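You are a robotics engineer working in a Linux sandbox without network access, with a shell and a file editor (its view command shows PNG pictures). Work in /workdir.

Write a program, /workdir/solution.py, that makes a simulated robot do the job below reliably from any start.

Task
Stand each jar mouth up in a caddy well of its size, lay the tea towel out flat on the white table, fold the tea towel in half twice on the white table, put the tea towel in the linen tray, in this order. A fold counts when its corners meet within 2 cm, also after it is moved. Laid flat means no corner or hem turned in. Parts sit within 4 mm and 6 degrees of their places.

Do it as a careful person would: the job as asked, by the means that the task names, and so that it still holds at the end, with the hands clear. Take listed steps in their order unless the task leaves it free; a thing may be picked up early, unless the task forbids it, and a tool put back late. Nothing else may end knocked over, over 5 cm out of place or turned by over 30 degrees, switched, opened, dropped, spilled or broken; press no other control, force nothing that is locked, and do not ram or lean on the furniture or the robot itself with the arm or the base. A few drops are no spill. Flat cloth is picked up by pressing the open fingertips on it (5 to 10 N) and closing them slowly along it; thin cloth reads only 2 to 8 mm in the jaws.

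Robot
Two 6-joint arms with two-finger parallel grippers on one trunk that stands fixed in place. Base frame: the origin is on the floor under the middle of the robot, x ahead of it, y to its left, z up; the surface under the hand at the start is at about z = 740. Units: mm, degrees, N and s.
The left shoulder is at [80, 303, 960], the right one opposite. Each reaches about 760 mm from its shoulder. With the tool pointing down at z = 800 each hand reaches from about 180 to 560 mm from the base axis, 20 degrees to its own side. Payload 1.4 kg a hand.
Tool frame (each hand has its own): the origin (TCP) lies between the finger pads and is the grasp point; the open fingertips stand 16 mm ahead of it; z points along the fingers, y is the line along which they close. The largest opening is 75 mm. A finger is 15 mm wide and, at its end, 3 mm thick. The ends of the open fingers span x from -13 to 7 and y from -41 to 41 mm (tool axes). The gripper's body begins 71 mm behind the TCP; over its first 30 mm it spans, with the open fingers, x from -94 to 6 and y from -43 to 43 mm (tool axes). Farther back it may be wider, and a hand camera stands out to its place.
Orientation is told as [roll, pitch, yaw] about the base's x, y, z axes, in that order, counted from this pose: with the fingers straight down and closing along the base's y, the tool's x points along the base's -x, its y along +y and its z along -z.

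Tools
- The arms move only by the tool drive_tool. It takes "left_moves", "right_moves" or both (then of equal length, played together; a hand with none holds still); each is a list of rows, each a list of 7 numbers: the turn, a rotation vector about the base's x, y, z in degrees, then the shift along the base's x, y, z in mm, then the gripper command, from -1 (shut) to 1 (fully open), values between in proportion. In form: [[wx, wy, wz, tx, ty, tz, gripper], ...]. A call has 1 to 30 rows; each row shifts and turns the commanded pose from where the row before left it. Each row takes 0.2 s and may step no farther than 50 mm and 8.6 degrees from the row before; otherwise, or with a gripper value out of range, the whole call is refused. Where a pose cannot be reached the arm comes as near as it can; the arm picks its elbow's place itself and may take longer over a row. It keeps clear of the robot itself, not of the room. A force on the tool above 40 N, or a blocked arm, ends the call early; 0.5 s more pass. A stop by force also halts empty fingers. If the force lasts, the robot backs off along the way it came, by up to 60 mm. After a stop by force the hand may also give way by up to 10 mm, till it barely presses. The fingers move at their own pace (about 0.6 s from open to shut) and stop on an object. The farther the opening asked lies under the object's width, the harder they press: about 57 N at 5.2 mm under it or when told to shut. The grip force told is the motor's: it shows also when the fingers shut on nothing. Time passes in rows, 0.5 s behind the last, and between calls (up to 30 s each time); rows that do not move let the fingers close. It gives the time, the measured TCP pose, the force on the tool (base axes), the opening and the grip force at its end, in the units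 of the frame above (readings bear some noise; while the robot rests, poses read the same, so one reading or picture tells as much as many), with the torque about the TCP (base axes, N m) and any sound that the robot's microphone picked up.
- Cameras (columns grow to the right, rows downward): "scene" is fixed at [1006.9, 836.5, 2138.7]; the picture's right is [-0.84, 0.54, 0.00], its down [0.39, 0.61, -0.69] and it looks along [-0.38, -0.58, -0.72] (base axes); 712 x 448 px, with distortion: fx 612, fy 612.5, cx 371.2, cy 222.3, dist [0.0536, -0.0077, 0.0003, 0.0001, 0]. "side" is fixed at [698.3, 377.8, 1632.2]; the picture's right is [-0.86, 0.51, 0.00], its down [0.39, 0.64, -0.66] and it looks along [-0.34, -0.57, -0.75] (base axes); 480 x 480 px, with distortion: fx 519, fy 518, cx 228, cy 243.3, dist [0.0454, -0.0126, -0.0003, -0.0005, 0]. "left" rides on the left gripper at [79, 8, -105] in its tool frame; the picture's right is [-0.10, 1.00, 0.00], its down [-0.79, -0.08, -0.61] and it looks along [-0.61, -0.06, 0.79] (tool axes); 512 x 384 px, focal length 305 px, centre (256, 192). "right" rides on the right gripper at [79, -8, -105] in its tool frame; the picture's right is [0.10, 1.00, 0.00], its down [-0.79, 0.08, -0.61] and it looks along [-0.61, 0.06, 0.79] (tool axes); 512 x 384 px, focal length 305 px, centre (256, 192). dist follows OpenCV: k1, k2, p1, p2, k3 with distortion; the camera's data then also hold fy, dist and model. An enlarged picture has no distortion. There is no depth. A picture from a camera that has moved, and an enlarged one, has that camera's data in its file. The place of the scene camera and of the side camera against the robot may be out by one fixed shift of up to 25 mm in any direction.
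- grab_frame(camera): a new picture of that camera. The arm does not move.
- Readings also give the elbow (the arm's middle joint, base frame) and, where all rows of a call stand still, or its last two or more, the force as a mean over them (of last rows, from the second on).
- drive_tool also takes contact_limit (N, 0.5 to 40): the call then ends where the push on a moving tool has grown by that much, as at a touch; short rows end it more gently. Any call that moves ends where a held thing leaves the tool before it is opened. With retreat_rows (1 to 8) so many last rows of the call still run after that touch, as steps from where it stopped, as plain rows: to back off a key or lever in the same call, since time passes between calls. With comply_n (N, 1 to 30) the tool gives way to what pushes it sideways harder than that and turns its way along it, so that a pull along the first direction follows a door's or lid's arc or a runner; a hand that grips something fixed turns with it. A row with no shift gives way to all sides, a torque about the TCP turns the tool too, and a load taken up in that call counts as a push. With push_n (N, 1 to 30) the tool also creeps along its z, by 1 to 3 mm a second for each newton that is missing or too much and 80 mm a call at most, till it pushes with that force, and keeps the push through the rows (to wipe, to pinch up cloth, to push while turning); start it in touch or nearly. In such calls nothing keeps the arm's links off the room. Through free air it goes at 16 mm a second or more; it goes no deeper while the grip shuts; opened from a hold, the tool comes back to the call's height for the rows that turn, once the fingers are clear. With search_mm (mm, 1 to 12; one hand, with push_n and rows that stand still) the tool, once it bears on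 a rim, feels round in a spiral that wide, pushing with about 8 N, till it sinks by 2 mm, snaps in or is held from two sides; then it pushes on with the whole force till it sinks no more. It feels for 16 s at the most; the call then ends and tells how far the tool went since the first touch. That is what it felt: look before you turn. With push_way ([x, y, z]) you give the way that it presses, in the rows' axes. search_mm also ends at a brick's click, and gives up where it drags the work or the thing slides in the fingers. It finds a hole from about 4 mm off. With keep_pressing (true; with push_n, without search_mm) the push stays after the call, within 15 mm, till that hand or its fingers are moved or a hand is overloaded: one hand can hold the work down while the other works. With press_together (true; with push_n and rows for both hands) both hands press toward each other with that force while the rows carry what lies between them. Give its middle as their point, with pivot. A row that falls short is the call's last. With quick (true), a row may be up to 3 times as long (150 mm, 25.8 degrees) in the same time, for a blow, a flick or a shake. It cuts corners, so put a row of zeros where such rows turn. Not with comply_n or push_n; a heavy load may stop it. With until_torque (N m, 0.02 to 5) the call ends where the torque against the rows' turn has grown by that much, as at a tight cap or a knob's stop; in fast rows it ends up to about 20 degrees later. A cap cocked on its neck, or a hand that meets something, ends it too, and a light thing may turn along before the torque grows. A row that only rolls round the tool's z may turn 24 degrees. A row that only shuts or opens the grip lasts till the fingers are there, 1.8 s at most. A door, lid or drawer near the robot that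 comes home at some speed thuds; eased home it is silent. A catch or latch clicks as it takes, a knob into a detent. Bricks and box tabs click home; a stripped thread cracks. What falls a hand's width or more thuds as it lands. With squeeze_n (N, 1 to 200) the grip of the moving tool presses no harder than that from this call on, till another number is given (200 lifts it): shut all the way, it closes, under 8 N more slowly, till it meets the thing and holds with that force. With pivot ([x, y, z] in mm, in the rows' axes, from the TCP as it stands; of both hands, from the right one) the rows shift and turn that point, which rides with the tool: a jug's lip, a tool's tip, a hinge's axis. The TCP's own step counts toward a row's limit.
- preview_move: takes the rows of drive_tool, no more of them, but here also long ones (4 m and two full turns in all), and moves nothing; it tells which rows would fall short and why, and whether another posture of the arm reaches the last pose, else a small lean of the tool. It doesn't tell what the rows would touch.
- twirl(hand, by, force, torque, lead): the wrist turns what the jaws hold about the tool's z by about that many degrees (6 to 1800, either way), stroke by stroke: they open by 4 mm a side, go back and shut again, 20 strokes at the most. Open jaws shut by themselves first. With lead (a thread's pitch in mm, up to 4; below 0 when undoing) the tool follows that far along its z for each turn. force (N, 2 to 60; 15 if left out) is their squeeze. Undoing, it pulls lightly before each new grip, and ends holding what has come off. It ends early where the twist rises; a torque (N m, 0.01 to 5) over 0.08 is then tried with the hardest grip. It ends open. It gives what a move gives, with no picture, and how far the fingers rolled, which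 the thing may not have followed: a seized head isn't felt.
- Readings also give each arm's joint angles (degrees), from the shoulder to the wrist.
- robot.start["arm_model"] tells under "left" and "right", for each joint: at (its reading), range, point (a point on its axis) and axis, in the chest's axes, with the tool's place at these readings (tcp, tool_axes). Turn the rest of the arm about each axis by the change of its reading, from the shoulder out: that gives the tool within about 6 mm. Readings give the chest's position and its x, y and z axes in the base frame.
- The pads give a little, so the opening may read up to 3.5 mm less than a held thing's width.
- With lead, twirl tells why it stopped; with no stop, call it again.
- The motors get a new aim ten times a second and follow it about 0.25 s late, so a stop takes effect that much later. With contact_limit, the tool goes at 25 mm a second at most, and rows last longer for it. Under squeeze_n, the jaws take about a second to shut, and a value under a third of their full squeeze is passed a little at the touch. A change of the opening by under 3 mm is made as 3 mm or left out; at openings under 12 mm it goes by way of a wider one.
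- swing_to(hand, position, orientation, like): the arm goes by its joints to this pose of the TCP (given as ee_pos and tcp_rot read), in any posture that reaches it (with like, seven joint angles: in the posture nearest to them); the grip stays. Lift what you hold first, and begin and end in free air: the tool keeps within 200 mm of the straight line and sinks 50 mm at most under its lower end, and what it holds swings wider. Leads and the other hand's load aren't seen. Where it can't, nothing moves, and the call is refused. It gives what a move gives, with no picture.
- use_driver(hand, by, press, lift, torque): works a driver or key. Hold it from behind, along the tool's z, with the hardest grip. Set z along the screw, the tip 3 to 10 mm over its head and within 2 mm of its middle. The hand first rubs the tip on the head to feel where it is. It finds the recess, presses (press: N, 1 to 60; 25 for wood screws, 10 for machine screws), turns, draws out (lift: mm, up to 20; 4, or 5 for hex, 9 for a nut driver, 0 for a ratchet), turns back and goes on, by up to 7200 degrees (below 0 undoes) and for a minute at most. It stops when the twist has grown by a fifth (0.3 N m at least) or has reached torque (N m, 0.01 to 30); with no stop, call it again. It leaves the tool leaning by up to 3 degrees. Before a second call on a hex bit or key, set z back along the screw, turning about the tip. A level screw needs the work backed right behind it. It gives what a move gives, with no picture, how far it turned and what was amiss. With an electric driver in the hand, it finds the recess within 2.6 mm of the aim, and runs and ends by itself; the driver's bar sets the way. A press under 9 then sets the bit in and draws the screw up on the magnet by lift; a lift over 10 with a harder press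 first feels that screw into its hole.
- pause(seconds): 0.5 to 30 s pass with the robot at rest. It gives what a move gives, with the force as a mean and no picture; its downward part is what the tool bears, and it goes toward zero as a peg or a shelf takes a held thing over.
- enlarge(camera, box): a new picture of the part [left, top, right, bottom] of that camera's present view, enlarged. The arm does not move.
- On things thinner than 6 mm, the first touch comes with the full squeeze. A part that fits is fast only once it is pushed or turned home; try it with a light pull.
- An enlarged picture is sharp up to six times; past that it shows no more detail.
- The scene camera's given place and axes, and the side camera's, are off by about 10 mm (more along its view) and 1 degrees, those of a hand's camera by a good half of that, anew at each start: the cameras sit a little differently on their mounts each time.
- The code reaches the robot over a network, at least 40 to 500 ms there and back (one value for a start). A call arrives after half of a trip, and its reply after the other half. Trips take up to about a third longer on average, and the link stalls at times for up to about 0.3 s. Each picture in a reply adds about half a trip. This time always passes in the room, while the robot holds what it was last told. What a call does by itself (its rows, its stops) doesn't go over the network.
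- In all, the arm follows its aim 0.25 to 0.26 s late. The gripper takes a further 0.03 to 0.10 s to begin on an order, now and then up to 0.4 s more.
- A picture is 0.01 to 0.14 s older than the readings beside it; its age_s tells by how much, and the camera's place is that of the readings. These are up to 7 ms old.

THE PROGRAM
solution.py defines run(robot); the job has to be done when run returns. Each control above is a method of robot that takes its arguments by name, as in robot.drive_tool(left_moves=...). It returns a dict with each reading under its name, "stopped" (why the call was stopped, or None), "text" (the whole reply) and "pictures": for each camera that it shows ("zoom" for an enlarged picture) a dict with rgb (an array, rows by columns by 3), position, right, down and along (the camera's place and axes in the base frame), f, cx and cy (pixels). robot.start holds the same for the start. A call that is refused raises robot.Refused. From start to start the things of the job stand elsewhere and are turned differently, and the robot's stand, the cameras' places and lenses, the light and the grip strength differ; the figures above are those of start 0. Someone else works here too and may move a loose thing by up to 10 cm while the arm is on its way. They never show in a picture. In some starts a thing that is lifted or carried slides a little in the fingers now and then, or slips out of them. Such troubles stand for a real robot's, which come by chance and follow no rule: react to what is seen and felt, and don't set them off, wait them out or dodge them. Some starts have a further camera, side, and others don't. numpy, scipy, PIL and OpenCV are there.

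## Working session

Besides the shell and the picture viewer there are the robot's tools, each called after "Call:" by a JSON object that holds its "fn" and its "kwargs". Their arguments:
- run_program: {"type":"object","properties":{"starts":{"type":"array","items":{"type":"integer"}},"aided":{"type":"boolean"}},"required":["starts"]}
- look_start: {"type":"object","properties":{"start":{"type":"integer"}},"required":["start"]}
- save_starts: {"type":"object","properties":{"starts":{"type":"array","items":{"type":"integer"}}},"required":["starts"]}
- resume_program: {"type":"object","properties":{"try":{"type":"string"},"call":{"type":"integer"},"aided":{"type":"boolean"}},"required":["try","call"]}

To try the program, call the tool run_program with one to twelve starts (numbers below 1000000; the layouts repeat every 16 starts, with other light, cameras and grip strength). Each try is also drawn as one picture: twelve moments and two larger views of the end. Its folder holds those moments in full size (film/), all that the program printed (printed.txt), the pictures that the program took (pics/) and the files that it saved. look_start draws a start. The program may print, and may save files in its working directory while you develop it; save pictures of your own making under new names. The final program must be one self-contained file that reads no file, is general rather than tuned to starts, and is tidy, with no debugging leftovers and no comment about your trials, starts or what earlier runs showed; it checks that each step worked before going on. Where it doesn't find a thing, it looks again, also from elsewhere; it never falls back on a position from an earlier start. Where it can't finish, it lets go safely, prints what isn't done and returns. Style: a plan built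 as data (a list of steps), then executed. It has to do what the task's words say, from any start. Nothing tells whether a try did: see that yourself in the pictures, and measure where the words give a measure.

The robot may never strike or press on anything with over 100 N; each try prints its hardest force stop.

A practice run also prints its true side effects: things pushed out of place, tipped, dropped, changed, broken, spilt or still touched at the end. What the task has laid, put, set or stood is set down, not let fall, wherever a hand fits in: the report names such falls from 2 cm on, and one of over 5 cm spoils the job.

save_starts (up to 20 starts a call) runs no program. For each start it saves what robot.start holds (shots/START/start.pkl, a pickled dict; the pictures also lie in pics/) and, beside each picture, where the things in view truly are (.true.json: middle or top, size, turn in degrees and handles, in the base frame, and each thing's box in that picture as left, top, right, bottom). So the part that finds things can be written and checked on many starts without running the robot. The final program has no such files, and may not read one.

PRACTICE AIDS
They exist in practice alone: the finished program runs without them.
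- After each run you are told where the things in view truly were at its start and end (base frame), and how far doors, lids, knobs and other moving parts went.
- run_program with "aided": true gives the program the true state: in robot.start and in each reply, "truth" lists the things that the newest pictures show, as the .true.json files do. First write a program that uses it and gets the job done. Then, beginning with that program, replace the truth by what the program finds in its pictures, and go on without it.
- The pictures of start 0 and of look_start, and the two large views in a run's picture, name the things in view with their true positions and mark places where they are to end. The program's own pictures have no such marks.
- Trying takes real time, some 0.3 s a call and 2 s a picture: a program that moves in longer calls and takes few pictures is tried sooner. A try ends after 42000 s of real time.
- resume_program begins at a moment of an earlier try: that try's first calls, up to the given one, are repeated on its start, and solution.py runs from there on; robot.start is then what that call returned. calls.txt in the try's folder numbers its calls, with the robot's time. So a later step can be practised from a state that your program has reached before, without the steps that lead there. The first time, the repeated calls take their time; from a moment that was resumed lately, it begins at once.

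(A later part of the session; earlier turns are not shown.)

```bash
cd /workdir; cp -r src dev/old/src_0800; grep -n -A4 "^def unit" src/00_head.py; cat > /tmp/e.py <<'E'
import sys; sys.path.insert(0,'/workdir/dev'); from ed import *
F='74_towel_steps.py'
sub(F,("CREASE_ROLL, DRAG_COSTS, SPAN_COSTS = 10.0, {70: 0, 30: 10}, {433: 0, 330: 14}",
"DRAG_COSTS, SPAN_COSTS = {70: 0, 30: 10}, {433: 0, 330: 14}\nHALVING_ROLL, HOOK_SIDE_ROLL, CREASE_SIDE_ROLL = 4.0, 27.0, 23.0"))
between(F,"def spreads(station","def middle_lines",'''def spreads(station, towel, kind, true_corners, held, wanted, idle):
    """Lists of ways to open the towel, the most promising first. They take it at the `wanted` points and not where it was `held`.

    A hem stays turned in while a hand holds its end. So when some `idle` hauls have gained nothing, the towel
    is taken by a side across the last one or, if it lies in a heap or that is no help either, by its tips.
    """
    def count(points, ends):
        return sum((norm(points - end) < 75).sum() for end in ends)

    def cost(hem):
        ends = hem.start, hem.end
        return hem.flaw / 8 - 25 * hem.alignment + 8 * min(count(held, [end]) for end in ends) - 12 * count(wanted, ends)

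    def by_hems(hems):
        return [Option(option.cost + cost(hem) + penalty, option.pulls, Spreading) for hem in hems for drag, penalty in DRAG_COSTS.items()
                for option in hem_spreads(station, towel, true_corners, hem, replace(kind, drag=drag))]

    hems = [hem for hem in towel.hems() if hem.alignment > 0.3 and 160 < norm(hem.end - hem.start) < 1.05 * TOWEL_LENGTH]
    is_stuck = idle % 2 if HEAP < towel.openness < 0.94 else idle % 3 == 2
    if not is_stuck:
        yield by_hems(hems)
    elif towel.openness > HEAP and idle < 9:
        yield by_hems(hem for hem in hems if abs(unit(hem.end - hem.start) @ unit(held[0] - held[-1])) < 0.6)
        yield by_hems(hems)
    pairs = sorted(itertools.combinations(towel.tips(), 2), key=lambda pair: -norm(pair[0] - pair[1]))
    for tips in [pair for pair in pairs if not all(count(held, [tip]) for tip in pair)][:3] + [[tip] for tip in towel.tips()]:
        yield tip_spreads(station, towel, np.array(tips))


''')
sub(F,("TRUE_CORNER, ALIGNED,","HEAP, TRUE_CORNER, ALIGNED,"),("= 9.5, 9.5, 18.0, 20.0","= 0.62, 9.5, 9.5, 18.0, 20.0"),
("lays(station, ends + 18 * inwards, [across]","lays(station, ends + 18 * inwards + HALVING_ROLL * across, [across]"),
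('''hangs and lies down folded."""''','''hangs and lies down folded.

    The roll of a crease uses up cloth of the lower half, so the hands take hold a little beside that line.
    """'''),
("    grips = ends + np.outer(np.array([HOOK.depth, 42])[order] * [1, -1], along) + CREASE_ROLL * near\n",
 "    depths, rolls = np.array([(HOOK.depth, HOOK_SIDE_ROLL), (42, CREASE_SIDE_ROLL)])[order].T\n    grips, size = ends + np.outer(depths * [1, -1], along) + np.outer(rolls, near), np.add(size, (0, 10))\n"),
('''    """The creases of an oblong, its least and greatest short and long sides, and how ragged it may be."""''',
 '''    """The creases of an oblong, its least and greatest short and long sides, how ragged it may be and the widest ledge that can be mended."""'''),
("    raggedness: float\n","    raggedness: float\n    mendable: float = np.inf\n"),
('''        return max((self.least - towel.sides).max(), (towel.sides - self.most).max(), towel''',
 '''        sides = towel.sides.mean(axis=0) if self.creases else towel.sides
        return max((self.least - sides).max(), (sides - self.most).max(), towel'''),
("HALVED = Shape(1, (175, 295), (205, 328), 20)","HALVED = Shape(1, (178, 295), (203, 324), 21)"),
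("QUARTERED = Shape(2, (125, 165), (168, 206), 24)","QUARTERED = Shape(2, (125, 165), (160, 203), 24, mendable=33)"),
('''        repeats = min((norm(self.held - pull.track[0]) < 75).sum() for pull in haul.pulls.values())
        self.held, station.room.towel = np.zeros((0, 3)), table_points(station.room.table)[:, :2]
''','''        grips = [pull.track[0] for pull in haul.pulls.values()]
        repeats = 1 + min((norm(self.held - grip) < 75).sum() for grip in grips)
        self.held, station.room.towel = np.array(grips * repeats), table_points(station.room.table)[:, :2]
'''),
("for track in tracks] * (repeats + 1), TABLE_Z)","for track in tracks] * repeats, TABLE_Z)"),
('''        station, totals = self.station, []
''','''        station, totals, beyond_mending = self.station, [], -np.inf
'''),
('''            options, is_helping = nudges(station, widest, 2 ** shape.creases), totals[-1] < min(totals[:-2], default=np.inf) - 3
''','''            beyond_mending = max(beyond_mending, widest.width - shape.mendable)
            is_helping = totals[-1] < min(totals[:-2], default=np.inf) - 3 and beyond_mending < self.leeway
            options = nudges(station, widest, 2 ** shape.creases)
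            excess = max(widest.width - WIDEST_LEDGE, notch - NOTCHED, beyond_mending, 2 * shape.excess(self.towel))
'''),
('''self.will_do("its corners may be over 2 cm apart", max(widest.width - WIDEST_LEDGE, notch - NOTCHED, 2 * shape.excess(self.towel))):''',
 '''self.will_do("its corners may be over 2 cm apart", excess):'''),
)
between(F,"    def spread(self):","    def halve(self):",'''    def spread(self):
        """A towel that lies in a heap with a straight outline is taken by its top layer every other time."""
        self.ways, is_peeling, level, idle = self.ways[:1], False, -1.0, 0
        while not self.lies_flat():
            towel, (true_corners, wanted) = self.towel, self.corners()
            level, idle = (level, idle + 1) if -0.12 < towel.openness - level < 0.025 else (towel.openness, 0)
            is_peeling = not is_peeling and towel.openness < HEAP and towel.raggedness < 30
            self.haul(spreads(self.station, towel, TOP_LAYER_PINCH if is_peeling else CORNER_PINCH, true_corners, self.held, wanted, idle))

''')
sub('70_towel_see.py',("self.area = cv2.contourArea(np.float32(self.outline[:, :2]))","self.openness = cv2.contourArea(np.float32(self.outline[:, :2])) / (TOWEL_LENGTH * TOWEL_WIDTH)"),
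("TOWEL_AREA = TOWEL_LENGTH * TOWEL_WIDTH\n",""),("towel.area > 0.1 * TOWEL_AREA","towel.openness > 0.1"))
E
python3 /tmp/e.py; grep -n "TOWEL_AREA\|\.area\b" src/*.py dev/harness.py dev/jr.py dev/kit3.py dev/kit6.py dev/x_full.py dev/x_smoke.py dev/fake.py | cut -c1-170; cat dev/x_smoke.py | cut -c1-200
```

```text
41:def unit(v):
42-    v = np.asarray(v, float)
43-    return v / np.maximum(norm(v), 1e-9)[..., None]
44-
45-
dev/kit3.py:48:        r=tw.tag,'area %.2f seen %.2f rag %.0f'%(tw.area/TOWEL_AREA,tw.share_seen,tw.raggedness),'sides',side_lengths(tw.corners).round()
exec(open('/workdir/dev/x_full.py').read())
TIME_LIMIT=1e9
def experiment(robot):
    st=take_over(robot,'/workdir/runs/026_start1/t325.pk'); robot.known['tea towel']=pickle.load(open('/workdir/runs/026_start1/t325.pk','rb'))[1]['tea towel']; instrument(robot,st)
    w=TowelWork(st); st.room.towel=np.array([[450.,0]])+square_steps(150,50)[:,:2]
    say(FLAT.excess(w.towel),w.lies_flat(),w.ways); say(single_corners(st,w.towel)); w.haul(spreads(st,w.towel,CORNER_PINCH,[c for c,f in single_corners(st,w.towel)],w.held,w.corners()[1])); say(w.hel
    w.ways=np.array([[.7,.7,0]]); w.fold(halvings,halving_cost,0); say(w.ways)
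    w.towel.corners=at_height([[400,-100],[400+310,-100],[710,90],[400,90]],740.)-[90,0,0]; w.ways=np.array([[.7,.7,0],[0,-1,0]]); w.fold(doublings,partial(doubling_cost,5),0); say(w.ways)
    w.towel.corners=at_height([[400,-100],[555,-100],[555,90],[400,90]],740.); w.ways=np.array([[.7,.7,0],[0,-1,0],[1,0,0]]); w.haul_in_place(towings,towing_cost,0); say(w.ways)
    w.towel.corners=at_height([[300,-100],[490,-100],[490,55],[300,55]],740.); w.ways=np.array([[.7,.7,0],[-1,0,0],[0,-1,0]]); w.haul_in_place(towings,towing_cost,0); say(w.ways)
    c=w.oblong.loose_corners(740.); say(c)
    w.haul([nudges(st,Ledge(c[0],20.,12),4)])
    w.ways=w.ways[:2]; w.has_shape=lambda *a,**k:True
    with suppress(Trouble): w.align(HALVED)
    say(w.offset)
```

```bash
cd /workdir; cat > /tmp/e.py <<'E'
import sys; sys.path.insert(0,'/workdir/dev'); from ed import *
F='74_towel_steps.py'
sub(F,("PATIENCE, TIME_LIMIT = 4400.0, 5800.0","TIME_LIMIT = 4800.0"),
("np.interp(self.station.rig.time / PATIENCE, (0.4, 0.75, 1), (0, 10, 40))","np.interp(TIME_LIMIT - self.station.rig.time, (900, 1400, 2600), (40, 8, 0))"))
sub('/workdir/dev/kit3.py',("tw.area/TOWEL_AREA","tw.openness"),("'outline','area','points'","'outline','openness','points'"))
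sub('/workdir/dev/x_full.py',("TIME_CAP=6000; PATIENCE,TIME_LIMIT=2600.,2500.","TIME_CAP=5600; TIME_LIMIT=3300."))
sub('/workdir/dev/x_smoke.py',("w.held,w.corners()[1]))","w.held,w.corners()[1],0)); w.haul(spreads(st,w.towel,CORNER_PINCH,[],w.held,w.corners()[1],2)); w.haul(spreads(st,w.towel,CORNER_PINCH,[],w.held,w.corners()[1],11))"))
E
python3 /tmp/e.py; python3 build.py x_smoke.py; python3 dev/fake.py 1 runs/026_start1/t325.pk 2>&1 | tail -5; grep -E "HAUL|Trace|Error" /tmp/fake_start1/out.txt | cut -c1-160; tail -5 /tmp/fake_start1/out.txt | cut -c1-200
```

```text
3619 lines
Traceback (most recent call last):
TypeError: spreads() missing 1 required positional argument: 'idle'
    say(FLAT.excess(w.towel),w.lies_flat(),w.ways); say(single_corners(st,w.towel)); w.haul(spreads(st,w.towel,CORNER_PINCH,[c for c,f in single_corners(st,w.towel)],w.held,w.corners()[1])); say(w.hel
                                                                                            ~~~~~~~^^^^^^^^^^^^^^^^^^^^^^^^^^^^^^^^^^^^^^^^^^^^^^^^^^^^^^^^^^^^^^^^^^^^^^^^^^^^^^^^^^^^^^^^^
TypeError: spreads() missing 1 required positional argument: 'idle'

[54 176s r2 c3] END maxrss 243
Traceback (most recent call last):
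  File "/tmp/e.py", line 7, in <module>
    sub('/workdir/dev/x_smoke.py',("w.held,w.corners()[1]))","w.held,w.corners()[1],0)); w.haul(spreads(st,w.towel,CORNER_PINCH,[],w.held,w.corners()[1],2)); w.haul(spreads(st,w.towel,CORNER_PINCH,[],w.held,w.corners()[1],11))"))
    ~~~^^^^^^^^^^^^^^^^^^^^^^^^^^^^^^^^^^^^^^^^^^^^^^^^^^^^^^^^^^^^^^^^^^^^^^^^^^^^^^^^^^^^^^^^^^^^^^^^^^^^^^^^^^^^^^^^^^^^^^^^^^^^^^^^^^^^^^^^^^^^^^^^^^^^^^^^^^^^^^^^^^^^^^^^^^^^^^^^^^^^^^^^^^^^^^^^^^^^^^^^^^^^^^^^^^^^^^^^^^^^^^
  File "/workdir/dev/ed.py", line 4, in sub
    assert s.count(a)==1,(p,a,s.count(a)); s=s.replace(a,b)
           ^^^^^^^^^^^^^
AssertionError: ('/workdir/dev/x_smoke.py', 'w.held,w.corners()[1]))', 2)
```

```bash
cd /workdir; grep -o "w.haul(spreads[^;]*" dev/x_smoke.py; python3 - <<'E'
p='/workdir/dev/x_smoke.py'; s=open(p).read()
s=s.replace("w.held,w.corners()[1]))","w.held,w.corners()[1],0))",1).replace("w.held,w.corners()[1]))","w.held,w.corners()[1],2)); w.haul(spreads(st,w.towel,CORNER_PINCH,[],w.held,w.corners()[1],11))",1)
open(p,'w').write(s)
E
python3 build.py x_smoke.py; python3 dev/fake.py 1 runs/026_start1/t325.pk 2>&1 | tail -5; grep -E "HAUL|Trace|Error" /tmp/fake_start1/out.txt | cut -c1-160; tail -5 /tmp/fake_start1/out.txt | cut -c1-200
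```

```text
w.haul(spreads(st,w.towel,CORNER_PINCH,[c for c,f in single_corners(st,w.towel)],w.held,w.corners()[1]))
w.haul(spreads(st,w.towel,CORNER_PINCH,[],w.held,w.corners()[1]))
3619 lines
[54 176s r11 c12] HAUL Spreading CORNER c4.3 gap55 turn-1 r [590 -24]>[ 680 -179] l [587 135]>[680 168]
[125 686s r22 c23] HAUL Spreading TOP_LAYER c2.6 gap121 turn64 r [312 -36]>[ 621 -182] l [626 115]>[621 250]
[191 1184s r33 c34] HAUL Spreading TOP_LAYER c2.3 gap179 turn57 r [313 -60]>[ 621 -182] l [626 146]>[621 250]
[256 1665s r43 c44] HAUL Spreading TOP_LAYER c3.0 gap88 turn-1 r [631 -54]>[ 621 -182] l [625 149]>[621 250]
[323 2191s r56 c57] HAUL Haul MIDDLE c1.4 gap43 turn-3 r [404 -32]>[508 -49] l [394 151]>[508 157]
[412 2960s r66 c66] HAUL Doubling HOOK c19.4 gap51 turn-1 l [453  62]>[586  85] r [440 -58]>[568 -56]
[416 2976s r66 c67] HAUL Hooking HOOK c8.6 gap21 turn-56 l [377 142]>[453  62] r [322  38]>[322  48]
[429 3010s r70 c70] HAUL Slide WIDE_TOUCH c2.7 gap999 turn-100 l [477  -5]>[424 -26]
[475 3207s r72 c73] HAUL Towing SCOOP c5.2 gap999 turn0 r [395 -66]>[ 448 -408]
[536 3441s r76 c77] HAUL Nudge NUDGE c17.3 gap999 turn0 l [640 145]>[640 145]
[588 3662s r79 c80] SAVED t588 after call 588
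[588 3662s r79 c80] see_towel ('t588', 'area 0.55 seen 1.00 rag 18', 'sides', array([184., 376., 170., 376.]), 'true', [149, 194, 144, 116, 76, 291], array([ 5., 15., 59.,  1.]), 'err', array([160., 2
[604 3724s r79 c80] align TROUBLE a corner of the tea towel is not in sight
[604 3724s r79 c80] 0.0
[604 3724s r79 c80] END maxrss 333
```

```bash
cd /workdir; python3 build.py x_full.py
```

```text
3637 lines
```

Call:
{"fn": "run_program", "kwargs": {"starts": [110,111,113,114,115,116,117,118,119,120,121,122], "aided": true}}

```text
start 110: the program ran to its end; ended at 768 s after 362 calls; force stops 0; side effects: none; picture: runs/109_start110/film.png
truly, at the start (base frame, mm): jar caddy middle [445.0, 368.0, 757.0], turned -95.0 degrees; small washed jar middle [413.0, 204.0, 773.0], turned -124.0 degrees; small washed jar middle [320.0, 217.0, 773.0], turned -121.0 degrees; large washed jar middle [642.0, 230.0, 787.0], turned -140.0 degrees; large washed jar middle [315.0, 99.0, 787.0], turned 155.0 degrees; tea towel middle [394.0, -52.0, 760.0], its own corners [[412.0, -37.0, 741.0], [339.0, -176.0, 762.0], [375.0, -86.0, 785.0], [458.0, 71.0, 741.0]], 25% lying open; white table top [492.0, -35.0, 740.0], turned 90.0 degrees; tray top [392.0, -355.0, 744.0], turned -90.0 degrees; linen tray middle [392.0, -355.0, 752.0], turned -90.0 degrees
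truly, at the end (base frame, mm): jar caddy middle [444.0, 368.0, 757.0], turned -96.0 degrees; small washed jar middle [397.0, 373.0, 783.0], turned -95.0 degrees; small washed jar middle [335.0, 381.0, 783.0], turned -35.0 degrees; large washed jar middle [544.0, 358.0, 797.0], turned -127.0 degrees; large washed jar middle [243.0, 51.0, 768.0], turned 125.0 degrees; tea towel middle [394.0, -52.0, 760.0], its own corners [[412.0, -37.0, 741.0], [339.0, -176.0, 762.0], [375.0, -86.0, 785.0], [458.0, 71.0, 741.0]], 25% lying open; white table top [492.0, -35.0, 740.0], turned 90.0 degrees; tray top [392.0, -355.0, 744.0], turned -90.0 degrees; linen tray middle [392.0, -355.0, 752.0], turned -90.0 degrees

start 111: the program ran to its end; ended at 2025 s after 816 calls; force stops 0; side effects: none; picture: runs/109_start111/film.png
truly, at the start (base frame, mm): jar caddy middle [320.0, 333.0, 757.0], turned 52.0 degrees; small washed jar middle [307.0, 114.0, 773.0], turned -156.0 degrees; small washed jar middle [216.0, 122.0, 773.0], turned 5.0 degrees; large washed jar middle [560.0, 179.0, 787.0], turned 70.0 degrees; large washed jar middle [233.0, 26.0, 787.0], turned 142.0 degrees; tea towel middle [350.0, -144.0, 759.0], its own corners [[339.0, -132.0, 744.0], [276.0, -260.0, 759.0], [318.0, -159.0, 792.0], [438.0, -34.0, 741.0]], 26% lying open; white table top [392.0, -135.0, 740.0], turned 90.0 degrees; tray top [292.0, -455.0, 744.0], turned -90.0 degrees; linen tray middle [292.0, -455.0, 752.0], turned -90.0 degrees
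truly, at the end (base frame, mm): jar caddy middle [318.0, 333.0, 757.0], turned 51.0 degrees; small washed jar middle [355.0, 303.0, 783.0], turned -111.0 degrees; small washed jar middle [403.0, 264.0, 783.0], turned -63.0 degrees; large washed jar middle [300.0, 348.0, 797.0], turned 25.0 degrees; large washed jar middle [241.0, 397.0, 797.0], turned -173.0 degrees; tea towel middle [468.0, 14.0, 745.0], its own corners [[430.0, -111.0, 741.0], [428.0, -98.0, 761.0], [435.0, -86.0, 746.0], [434.0, -87.0, 749.0]], 28% lying open; white table top [392.0, -135.0, 740.0], turned 90.0 degrees; tray top [292.0, -455.0, 744.0], turned -90.0 degrees

start 113: the program ran to its end; ended at 2199 s after 815 calls; force stops 0; side effects: none; picture: runs/109_start113/film.png
truly, at the start (base frame, mm): jar caddy middle [563.0, 397.0, 757.0], turned -108.0 degrees; small washed jar middle [315.0, 358.0, 773.0], turned 122.0 degrees; small washed jar middle [332.0, 94.0, 773.0], turned -70.0 degrees; large washed jar middle [498.0, 188.0, 787.0], turned 0.0 degrees; large washed jar middle [415.0, 139.0, 787.0], turned -31.0 degrees; tea towel middle [500.0, -30.0, 761.0], its own corners [[495.0, -18.0, 745.0], [471.0, -165.0, 755.0], [515.0, -67.0, 799.0], [549.0, 115.0, 741.0]], 24% lying open; white table top [542.0, -35.0, 740.0], turned 90.0 degrees; tray top [442.0, -355.0, 744.0], turned -90.0 degrees; linen tray middle [442.0, -355.0, 752.0], turned -90.0 degrees
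truly, at the end (base frame, mm): jar caddy middle [562.0, 394.0, 757.0], turned -109.0 degrees; small washed jar middle [515.0, 410.0, 783.0], turned 51.0 degrees; small washed jar middle [458.0, 430.0, 783.0], turned -6.0 degrees; large washed jar middle [583.0, 387.0, 797.0], turned 8.0 degrees; large washed jar middle [658.0, 362.0, 797.0], turned -8.0 degrees; tea towel middle [520.0, -39.0, 746.0], its own corners [[501.0, -149.0, 747.0], [504.0, -149.0, 746.0], [472.0, -156.0, 744.0], [489.0, -148.0, 742.0]], 26% lying open; white table top [542.0, -35.0, 740.0], turned 90.0 degrees; tray top [442.0, -355.0, 744.0], turned -90.0 degrees; linen tray middle [442.0, -355.0, 752.0], turned -90.0 degrees

start 114: the program ran to its end; ended at 2197 s after 860 calls; force stops 0; side effects: none; picture: runs/109_start114/film.png
truly, at the start (base frame, mm): jar caddy middle [388.0, 342.0, 757.0], turned 92.0 degrees; small washed jar middle [615.0, 170.0, 773.0], turned -111.0 degrees; small washed jar middle [284.0, 156.0, 773.0], turned 18.0 degrees; large washed jar middle [714.0, 223.0, 787.0], turned -6.0 degrees; large washed jar middle [373.0, 167.0, 787.0], turned 144.0 degrees; tea towel middle [504.0, -32.0, 761.0], its own corners [[509.0, 8.0, 741.0], [428.0, -138.0, 760.0], [465.0, -54.0, 798.0], [590.0, 75.0, 741.0]], 24% lying open; tray top [392.0, -355.0, 744.0], turned -90.0 degrees; linen tray middle [392.0, -355.0, 752.0], turned -90.0 degrees
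truly, at the end (base frame, mm): jar caddy middle [385.0, 343.0, 757.0], turned 93.0 degrees; small washed jar middle [432.0, 344.0, 783.0], turned -91.0 degrees; small washed jar middle [494.0, 348.0, 783.0], turned 122.0 degrees; large washed jar middle [363.0, 341.0, 797.0], turned 33.0 degrees; large washed jar middle [285.0, 339.0, 797.0], turned 167.0 degrees; tea towel middle [371.0, -41.0, 752.0], its own corners [[492.0, -96.0, 749.0], [500.0, 27.0, 759.0], [245.0, 117.0, 753.0], [319.0, -79.0, 749.0]], 51% lying open; white table top [492.0, -35.0, 740.0], turned 90.0 degrees; tray top [392.0, -355.0, 744.0], turned -90.0 degrees

start 115: the program ran to its end; ended at 2272 s after 927 calls; force stops 0; side effects: none; picture: runs/109_start115/film.png
truly, at the start (base frame, mm): jar caddy middle [454.0, 357.0, 757.0], turned 86.0 degrees; small washed jar middle [707.0, 265.0, 773.0], turned -151.0 degrees; small washed jar middle [464.0, 206.0, 773.0], turned -142.0 degrees; large washed jar middle [567.0, 248.0, 787.0], turned -90.0 degrees; large washed jar middle [391.0, 79.0, 787.0], turned -74.0 degrees; tea towel middle [543.0, -67.0, 764.0], its own corners [[541.0, -45.0, 741.0], [496.0, -157.0, 764.0], [516.0, -87.0, 823.0], [559.0, 83.0, 741.0]], 22% lying open; white table top [542.0, -35.0, 740.0], turned 90.0 degrees; tray top [442.0, -355.0, 744.0], turned -90.0 degrees; linen tray middle [442.0, -355.0, 752.0], turned -90.0 degrees
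truly, at the end (base frame, mm): jar caddy middle [451.0, 357.0, 757.0], turned 86.0 degrees; small washed jar middle [499.0, 353.0, 783.0], turned -125.0 degrees; small washed jar middle [560.0, 349.0, 783.0], turned -122.0 degrees; large washed jar middle [350.0, 363.0, 797.0], turned -33.0 degrees; large washed jar middle [428.0, 359.0, 797.0], turned -31.0 degrees; tea towel middle [512.0, 33.0, 747.0], its own corners [[468.0, 134.0, 758.0], [489.0, 118.0, 752.0], [505.0, 164.0, 745.0], [511.0, 141.0, 743.0]], 27% lying open; white table top [542.0, -35.0, 740.0], turned 90.0 degrees; tray top [442.0, -355.0, 744.0], turned -90.0 degrees; linen tray middle [442.0, -355.0, 752.0], turned -90.0 degrees

start 116: the program ran to its end; ended at 2233 s after 823 calls; force stops 0; side effects: none; picture: runs/109_start116/film.png
truly, at the start (base frame, mm): jar caddy middle [452.0, 301.0, 757.0], turned -90.0 degrees; small washed jar middle [565.0, 142.0, 773.0], turned -70.0 degrees; small washed jar middle [347.0, 211.0, 773.0], turned -120.0 degrees; large washed jar middle [668.0, 85.0, 787.0], turned -152.0 degrees; large washed jar middle [395.0, 97.0, 787.0], turned 73.0 degrees; tea towel middle [509.0, -115.0, 758.0], its own corners [[502.0, -94.0, 743.0], [425.0, -222.0, 767.0], [550.0, -180.0, 765.0], [556.0, 28.0, 741.0]], 27% lying open; white table top [542.0, -85.0, 740.0], turned 90.0 degrees; tray top [442.0, -405.0, 744.0], turned -90.0 degrees; linen tray middle [442.0, -405.0, 752.0], turned -90.0 degrees
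truly, at the end (base frame, mm): jar caddy middle [422.0, 328.0, 757.0], turned -76.0 degrees; small washed jar middle [375.0, 316.0, 783.0], turned -36.0 degrees; small washed jar middle [314.0, 301.0, 783.0], turned -77.0 degrees; large washed jar middle [444.0, 333.0, 797.0], turned -136.0 degrees; large washed jar middle [519.0, 351.0, 797.0], turned 128.0 degrees; tea towel middle [531.0, 37.0, 748.0], its own corners [[492.0, 148.0, 745.0], [461.0, 141.0, 757.0], [492.0, 141.0, 741.0], [526.0, 108.0, 747.0]], 28% lying open; white table top [542.0, -85.0, 740.0], turned 90.0 degrees; tray top [442.0, -405.0, 744.0], turned -90.0 degrees; linen tray middle [442.0, -405.0, 752.0], turned -90.0 degrees

start 117: the program ran to its end; ended at 2263 s after 836 calls; force stops 0; side effects: none; picture: runs/109_start117/film.png
truly, at the start (base frame, mm): jar caddy middle [436.0, 262.0, 757.0], turned -91.0 degrees; small washed jar middle [423.0, 127.0, 773.0], turned -80.0 degrees; small washed jar middle [323.0, 125.0, 773.0], turned -49.0 degrees; large washed jar middle [650.0, 44.0, 787.0], turned -61.0 degrees; large washed jar middle [344.0, 45.0, 787.0], turned -17.0 degrees; tea towel middle [447.0, -171.0, 760.0], its own corners [[466.0, -151.0, 741.0], [368.0, -294.0, 755.0], [400.0, -192.0, 792.0], [543.0, -88.0, 741.0]], 24% lying open; white table top [492.0, -135.0, 740.0], turned 90.0 degrees; tray top [392.0, -455.0, 744.0], turned -90.0 degrees
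truly, at the end (base frame, mm): jar caddy middle [435.0, 267.0, 757.0], turned -91.0 degrees; small washed jar middle [324.0, 268.0, 783.0], turned -86.0 degrees; small washed jar middle [387.0, 267.0, 783.0], turned -7.0 degrees; large washed jar middle [538.0, 266.0, 797.0], turned -74.0 degrees; large washed jar middle [458.0, 267.0, 797.0], turned 19.0 degrees; tea towel middle [474.0, -19.0, 743.0], its own corners [[383.0, -174.0, 743.0], [390.0, -181.0, 749.0], [378.0, 123.0, 769.0], [413.0, 126.0, 749.0]], 50% lying open; white table top [492.0, -135.0, 740.0], turned 90.0 degrees; tray top [392.0, -455.0, 744.0], turned -90.0 degrees; linen tray middle [392.0, -455.0, 752.0], turned -90.0 degrees

start 118: the program ran to its end; ended at 2257 s after 952 calls; force stops 0; side effects: none; picture: runs/109_start118/film.png
truly, at the start (base frame, mm): jar caddy middle [455.0, 346.0, 757.0], turned 117.0 degrees; small washed jar middle [626.0, 186.0, 773.0], turned -54.0 degrees; small washed jar middle [253.0, 321.0, 773.0], turned -150.0 degrees; large washed jar middle [604.0, 61.0, 787.0], turned -59.0 degrees; large washed jar middle [440.0, 172.0, 787.0], turned -38.0 degrees; tea towel middle [485.0, -101.0, 760.0], its own corners [[476.0, -88.0, 741.0], [487.0, -232.0, 765.0], [465.0, -139.0, 780.0], [490.0, 55.0, 741.0]], 24% lying open; white table top [492.0, -85.0, 740.0], turned 90.0 degrees; tray top [392.0, -405.0, 744.0], turned -90.0 degrees; linen tray middle [392.0, -405.0, 752.0], turned -90.0 degrees
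truly, at the end (base frame, mm): jar caddy middle [448.0, 355.0, 757.0], turned 121.0 degrees; small washed jar middle [542.0, 412.0, 783.0], turned 23.0 degrees; small washed jar middle [489.0, 378.0, 783.0], turned -5.0 degrees; large washed jar middle [361.0, 302.0, 797.0], turned -16.0 degrees; large washed jar middle [428.0, 343.0, 797.0], turned -13.0 degrees; tea towel middle [470.0, -6.0, 743.0], its own corners [[383.0, -165.0, 741.0], [375.0, -151.0, 752.0], [375.0, 156.0, 741.0], [399.0, 129.0, 741.0]], 51% lying open; white table top [492.0, -85.0, 740.0], turned 90.0 degrees; tray top [392.0, -405.0, 744.0], turned -90.0 degrees; linen tray middle [392.0, -405.0, 752.0], turned -90.0 degrees

start 119: the program ran to its end; ended at 2362 s after 882 calls; force stops 0; side effects: none; picture: runs/109_start119/film.png
truly, at the start (base frame, mm): jar caddy middle [360.0, 380.0, 757.0], turned -68.0 degrees; small washed jar middle [442.0, 229.0, 773.0], turned 63.0 degrees; small washed jar middle [265.0, 149.0, 773.0], turned -115.0 degrees; large washed jar middle [555.0, 117.0, 787.0], turned -155.0 degrees; large washed jar middle [334.0, 50.0, 787.0], turned 82.0 degrees; tea towel middle [494.0, -107.0, 763.0], its own corners [[516.0, -93.0, 741.0], [402.0, -202.0, 763.0], [466.0, -108.0, 798.0], [593.0, -45.0, 741.0]], 23% lying open; white table top [492.0, -85.0, 740.0], turned 90.0 degrees; tray top [392.0, -405.0, 744.0], turned -90.0 degrees; linen tray middle [392.0, -405.0, 752.0], turned -90.0 degrees
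truly, at the end (base frame, mm): jar caddy middle [358.0, 385.0, 757.0], turned -68.0 degrees; small washed jar middle [313.0, 366.0, 783.0], turned 121.0 degrees; small washed jar middle [257.0, 343.0, 783.0], turned -32.0 degrees; large washed jar middle [379.0, 393.0, 797.0], turned -117.0 degrees; large washed jar middle [451.0, 423.0, 797.0], turned 142.0 degrees; tea towel middle [505.0, 26.0, 746.0], its own corners [[506.0, 135.0, 747.0], [517.0, 88.0, 749.0], [501.0, 153.0, 741.0], [505.0, 158.0, 751.0]], 28% lying open; white table top [492.0, -85.0, 740.0], turned 90.0 degrees; tray top [392.0, -405.0, 744.0], turned -90.0 degrees; linen tray middle [392.0, -405.0, 752.0], turned -90.0 degrees

start 120: the program ran to its end; ended at 2506 s after 967 calls; force stops 0; side effects: none; picture: runs/109_start120/film.png
truly, at the start (base frame, mm): jar caddy middle [425.0, 351.0, 757.0], turned -107.0 degrees; small washed jar middle [497.0, 137.0, 773.0], turned -172.0 degrees; small washed jar middle [636.0, 160.0, 773.0], turned 138.0 degrees; large washed jar middle [287.0, 123.0, 787.0], turned -147.0 degrees; large washed jar middle [386.0, 136.0, 787.0], turned 37.0 degrees; tea towel middle [384.0, -96.0, 760.0], its own corners [[383.0, -91.0, 741.0], [334.0, -211.0, 765.0], [375.0, -130.0, 787.0], [427.0, 15.0, 743.0]], 25% lying open; white table top [492.0, -85.0, 740.0], turned 90.0 degrees; tray top [392.0, -405.0, 744.0], turned -90.0 degrees; linen tray middle [392.0, -405.0, 752.0], turned -90.0 degrees
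truly, at the end (base frame, mm): jar caddy middle [423.0, 354.0, 757.0], turned -105.0 degrees; small washed jar middle [316.0, 384.0, 783.0], turned -91.0 degrees; small washed jar middle [377.0, 368.0, 783.0], turned 133.0 degrees; large washed jar middle [445.0, 349.0, 797.0], turned -106.0 degrees; large washed jar middle [519.0, 327.0, 797.0], turned 68.0 degrees; tea towel middle [477.0, 28.0, 747.0], its own corners [[455.0, -118.0, 743.0], [372.0, 62.0, 789.0], [398.0, 48.0, 741.0], [477.0, -134.0, 749.0]], 33% lying open; white table top [492.0, -85.0, 740.0], turned 90.0 degrees; tray top [392.0, -405.0, 744.0], turned -90.0 degrees; linen tray middle [392.0, -405.0, 752.0], turned -90.0 degrees

start 121: the program ran to its end; ended at 2043 s after 793 calls; force stops 0; side effects: none; picture: runs/109_start121/film.png
truly, at the start (base frame, mm): jar caddy middle [341.0, 380.0, 757.0], turned -101.0 degrees; small washed jar middle [348.0, 146.0, 773.0], turned -1.0 degrees; small washed jar middle [639.0, 257.0, 773.0], turned -112.0 degrees; large washed jar middle [497.0, 217.0, 787.0], turned 13.0 degrees; large washed jar middle [301.0, 229.0, 787.0], turned -15.0 degrees; tea towel middle [419.0, -26.0, 761.0], its own corners [[428.0, -3.0, 743.0], [353.0, -140.0, 756.0], [407.0, -29.0, 787.0], [479.0, 79.0, 741.0]], 23% lying open; white table top [442.0, -35.0, 740.0], turned 90.0 degrees; tray top [342.0, -355.0, 744.0], turned -90.0 degrees; linen tray middle [342.0, -355.0, 752.0], turned -90.0 degrees
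truly, at the end (base frame, mm): jar caddy middle [340.0, 382.0, 757.0], turned -99.0 degrees; small washed jar middle [232.0, 397.0, 783.0], turned 33.0 degrees; small washed jar middle [292.0, 389.0, 783.0], turned -24.0 degrees; large washed jar middle [362.0, 378.0, 797.0], turned 23.0 degrees; large washed jar middle [439.0, 366.0, 797.0], turned 51.0 degrees; tea towel middle [333.0, -345.0, 750.0], its own corners [[247.0, -265.0, 755.0], [271.0, -308.0, 749.0], [250.0, -257.0, 749.0], [259.0, -251.0, 745.0]], 26% lying open; white table top [442.0, -35.0, 740.0], turned 90.0 degrees; tray top [342.0, -355.0, 744.0], turned -90.0 degrees; linen tray middle [342.0, -355.0, 752.0], turned -90.0 degrees

start 122: the program ran to its end; ended at 2621 s after 1101 calls; force stops 0; side effects: none; picture: runs/109_start122/film.png
truly, at the start (base frame, mm): jar caddy middle [369.0, 406.0, 757.0], turned -54.0 degrees; small washed jar middle [363.0, 144.0, 773.0], turned 136.0 degrees; small washed jar middle [292.0, 236.0, 773.0], turned -9.0 degrees; large washed jar middle [615.0, 221.0, 787.0], turned -83.0 degrees; large washed jar middle [274.0, 146.0, 787.0], turned -16.0 degrees; tea towel middle [481.0, -52.0, 760.0], its own corners [[504.0, -45.0, 741.0], [428.0, -164.0, 746.0], [460.0, -77.0, 789.0], [547.0, 46.0, 742.0]], 22% lying open; white table top [492.0, -35.0, 740.0], turned 90.0 degrees; tray top [392.0, -355.0, 744.0], turned -90.0 degrees; linen tray middle [392.0, -355.0, 752.0], turned -90.0 degrees
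truly, at the end (base frame, mm): jar caddy middle [369.0, 404.0, 757.0], turned -52.0 degrees; small washed jar middle [331.0, 374.0, 783.0], turned -147.0 degrees; small washed jar middle [281.0, 337.0, 783.0], turned 138.0 degrees; large washed jar middle [448.0, 465.0, 797.0], turned -60.0 degrees; large washed jar middle [388.0, 418.0, 797.0], turned 68.0 degrees; tea towel middle [508.0, -40.0, 746.0], its own corners [[438.0, -145.0, 744.0], [458.0, -149.0, 743.0], [449.0, -127.0, 742.0], [475.0, -91.0, 743.0]], 27% lying open; white table top [492.0, -35.0, 740.0], turned 90.0 degrees; tray top [392.0, -355.0, 744.0], turned -90.0 degrees; linen tray middle [392.0, -355.0, 752.0], turned -90.0 degrees
```

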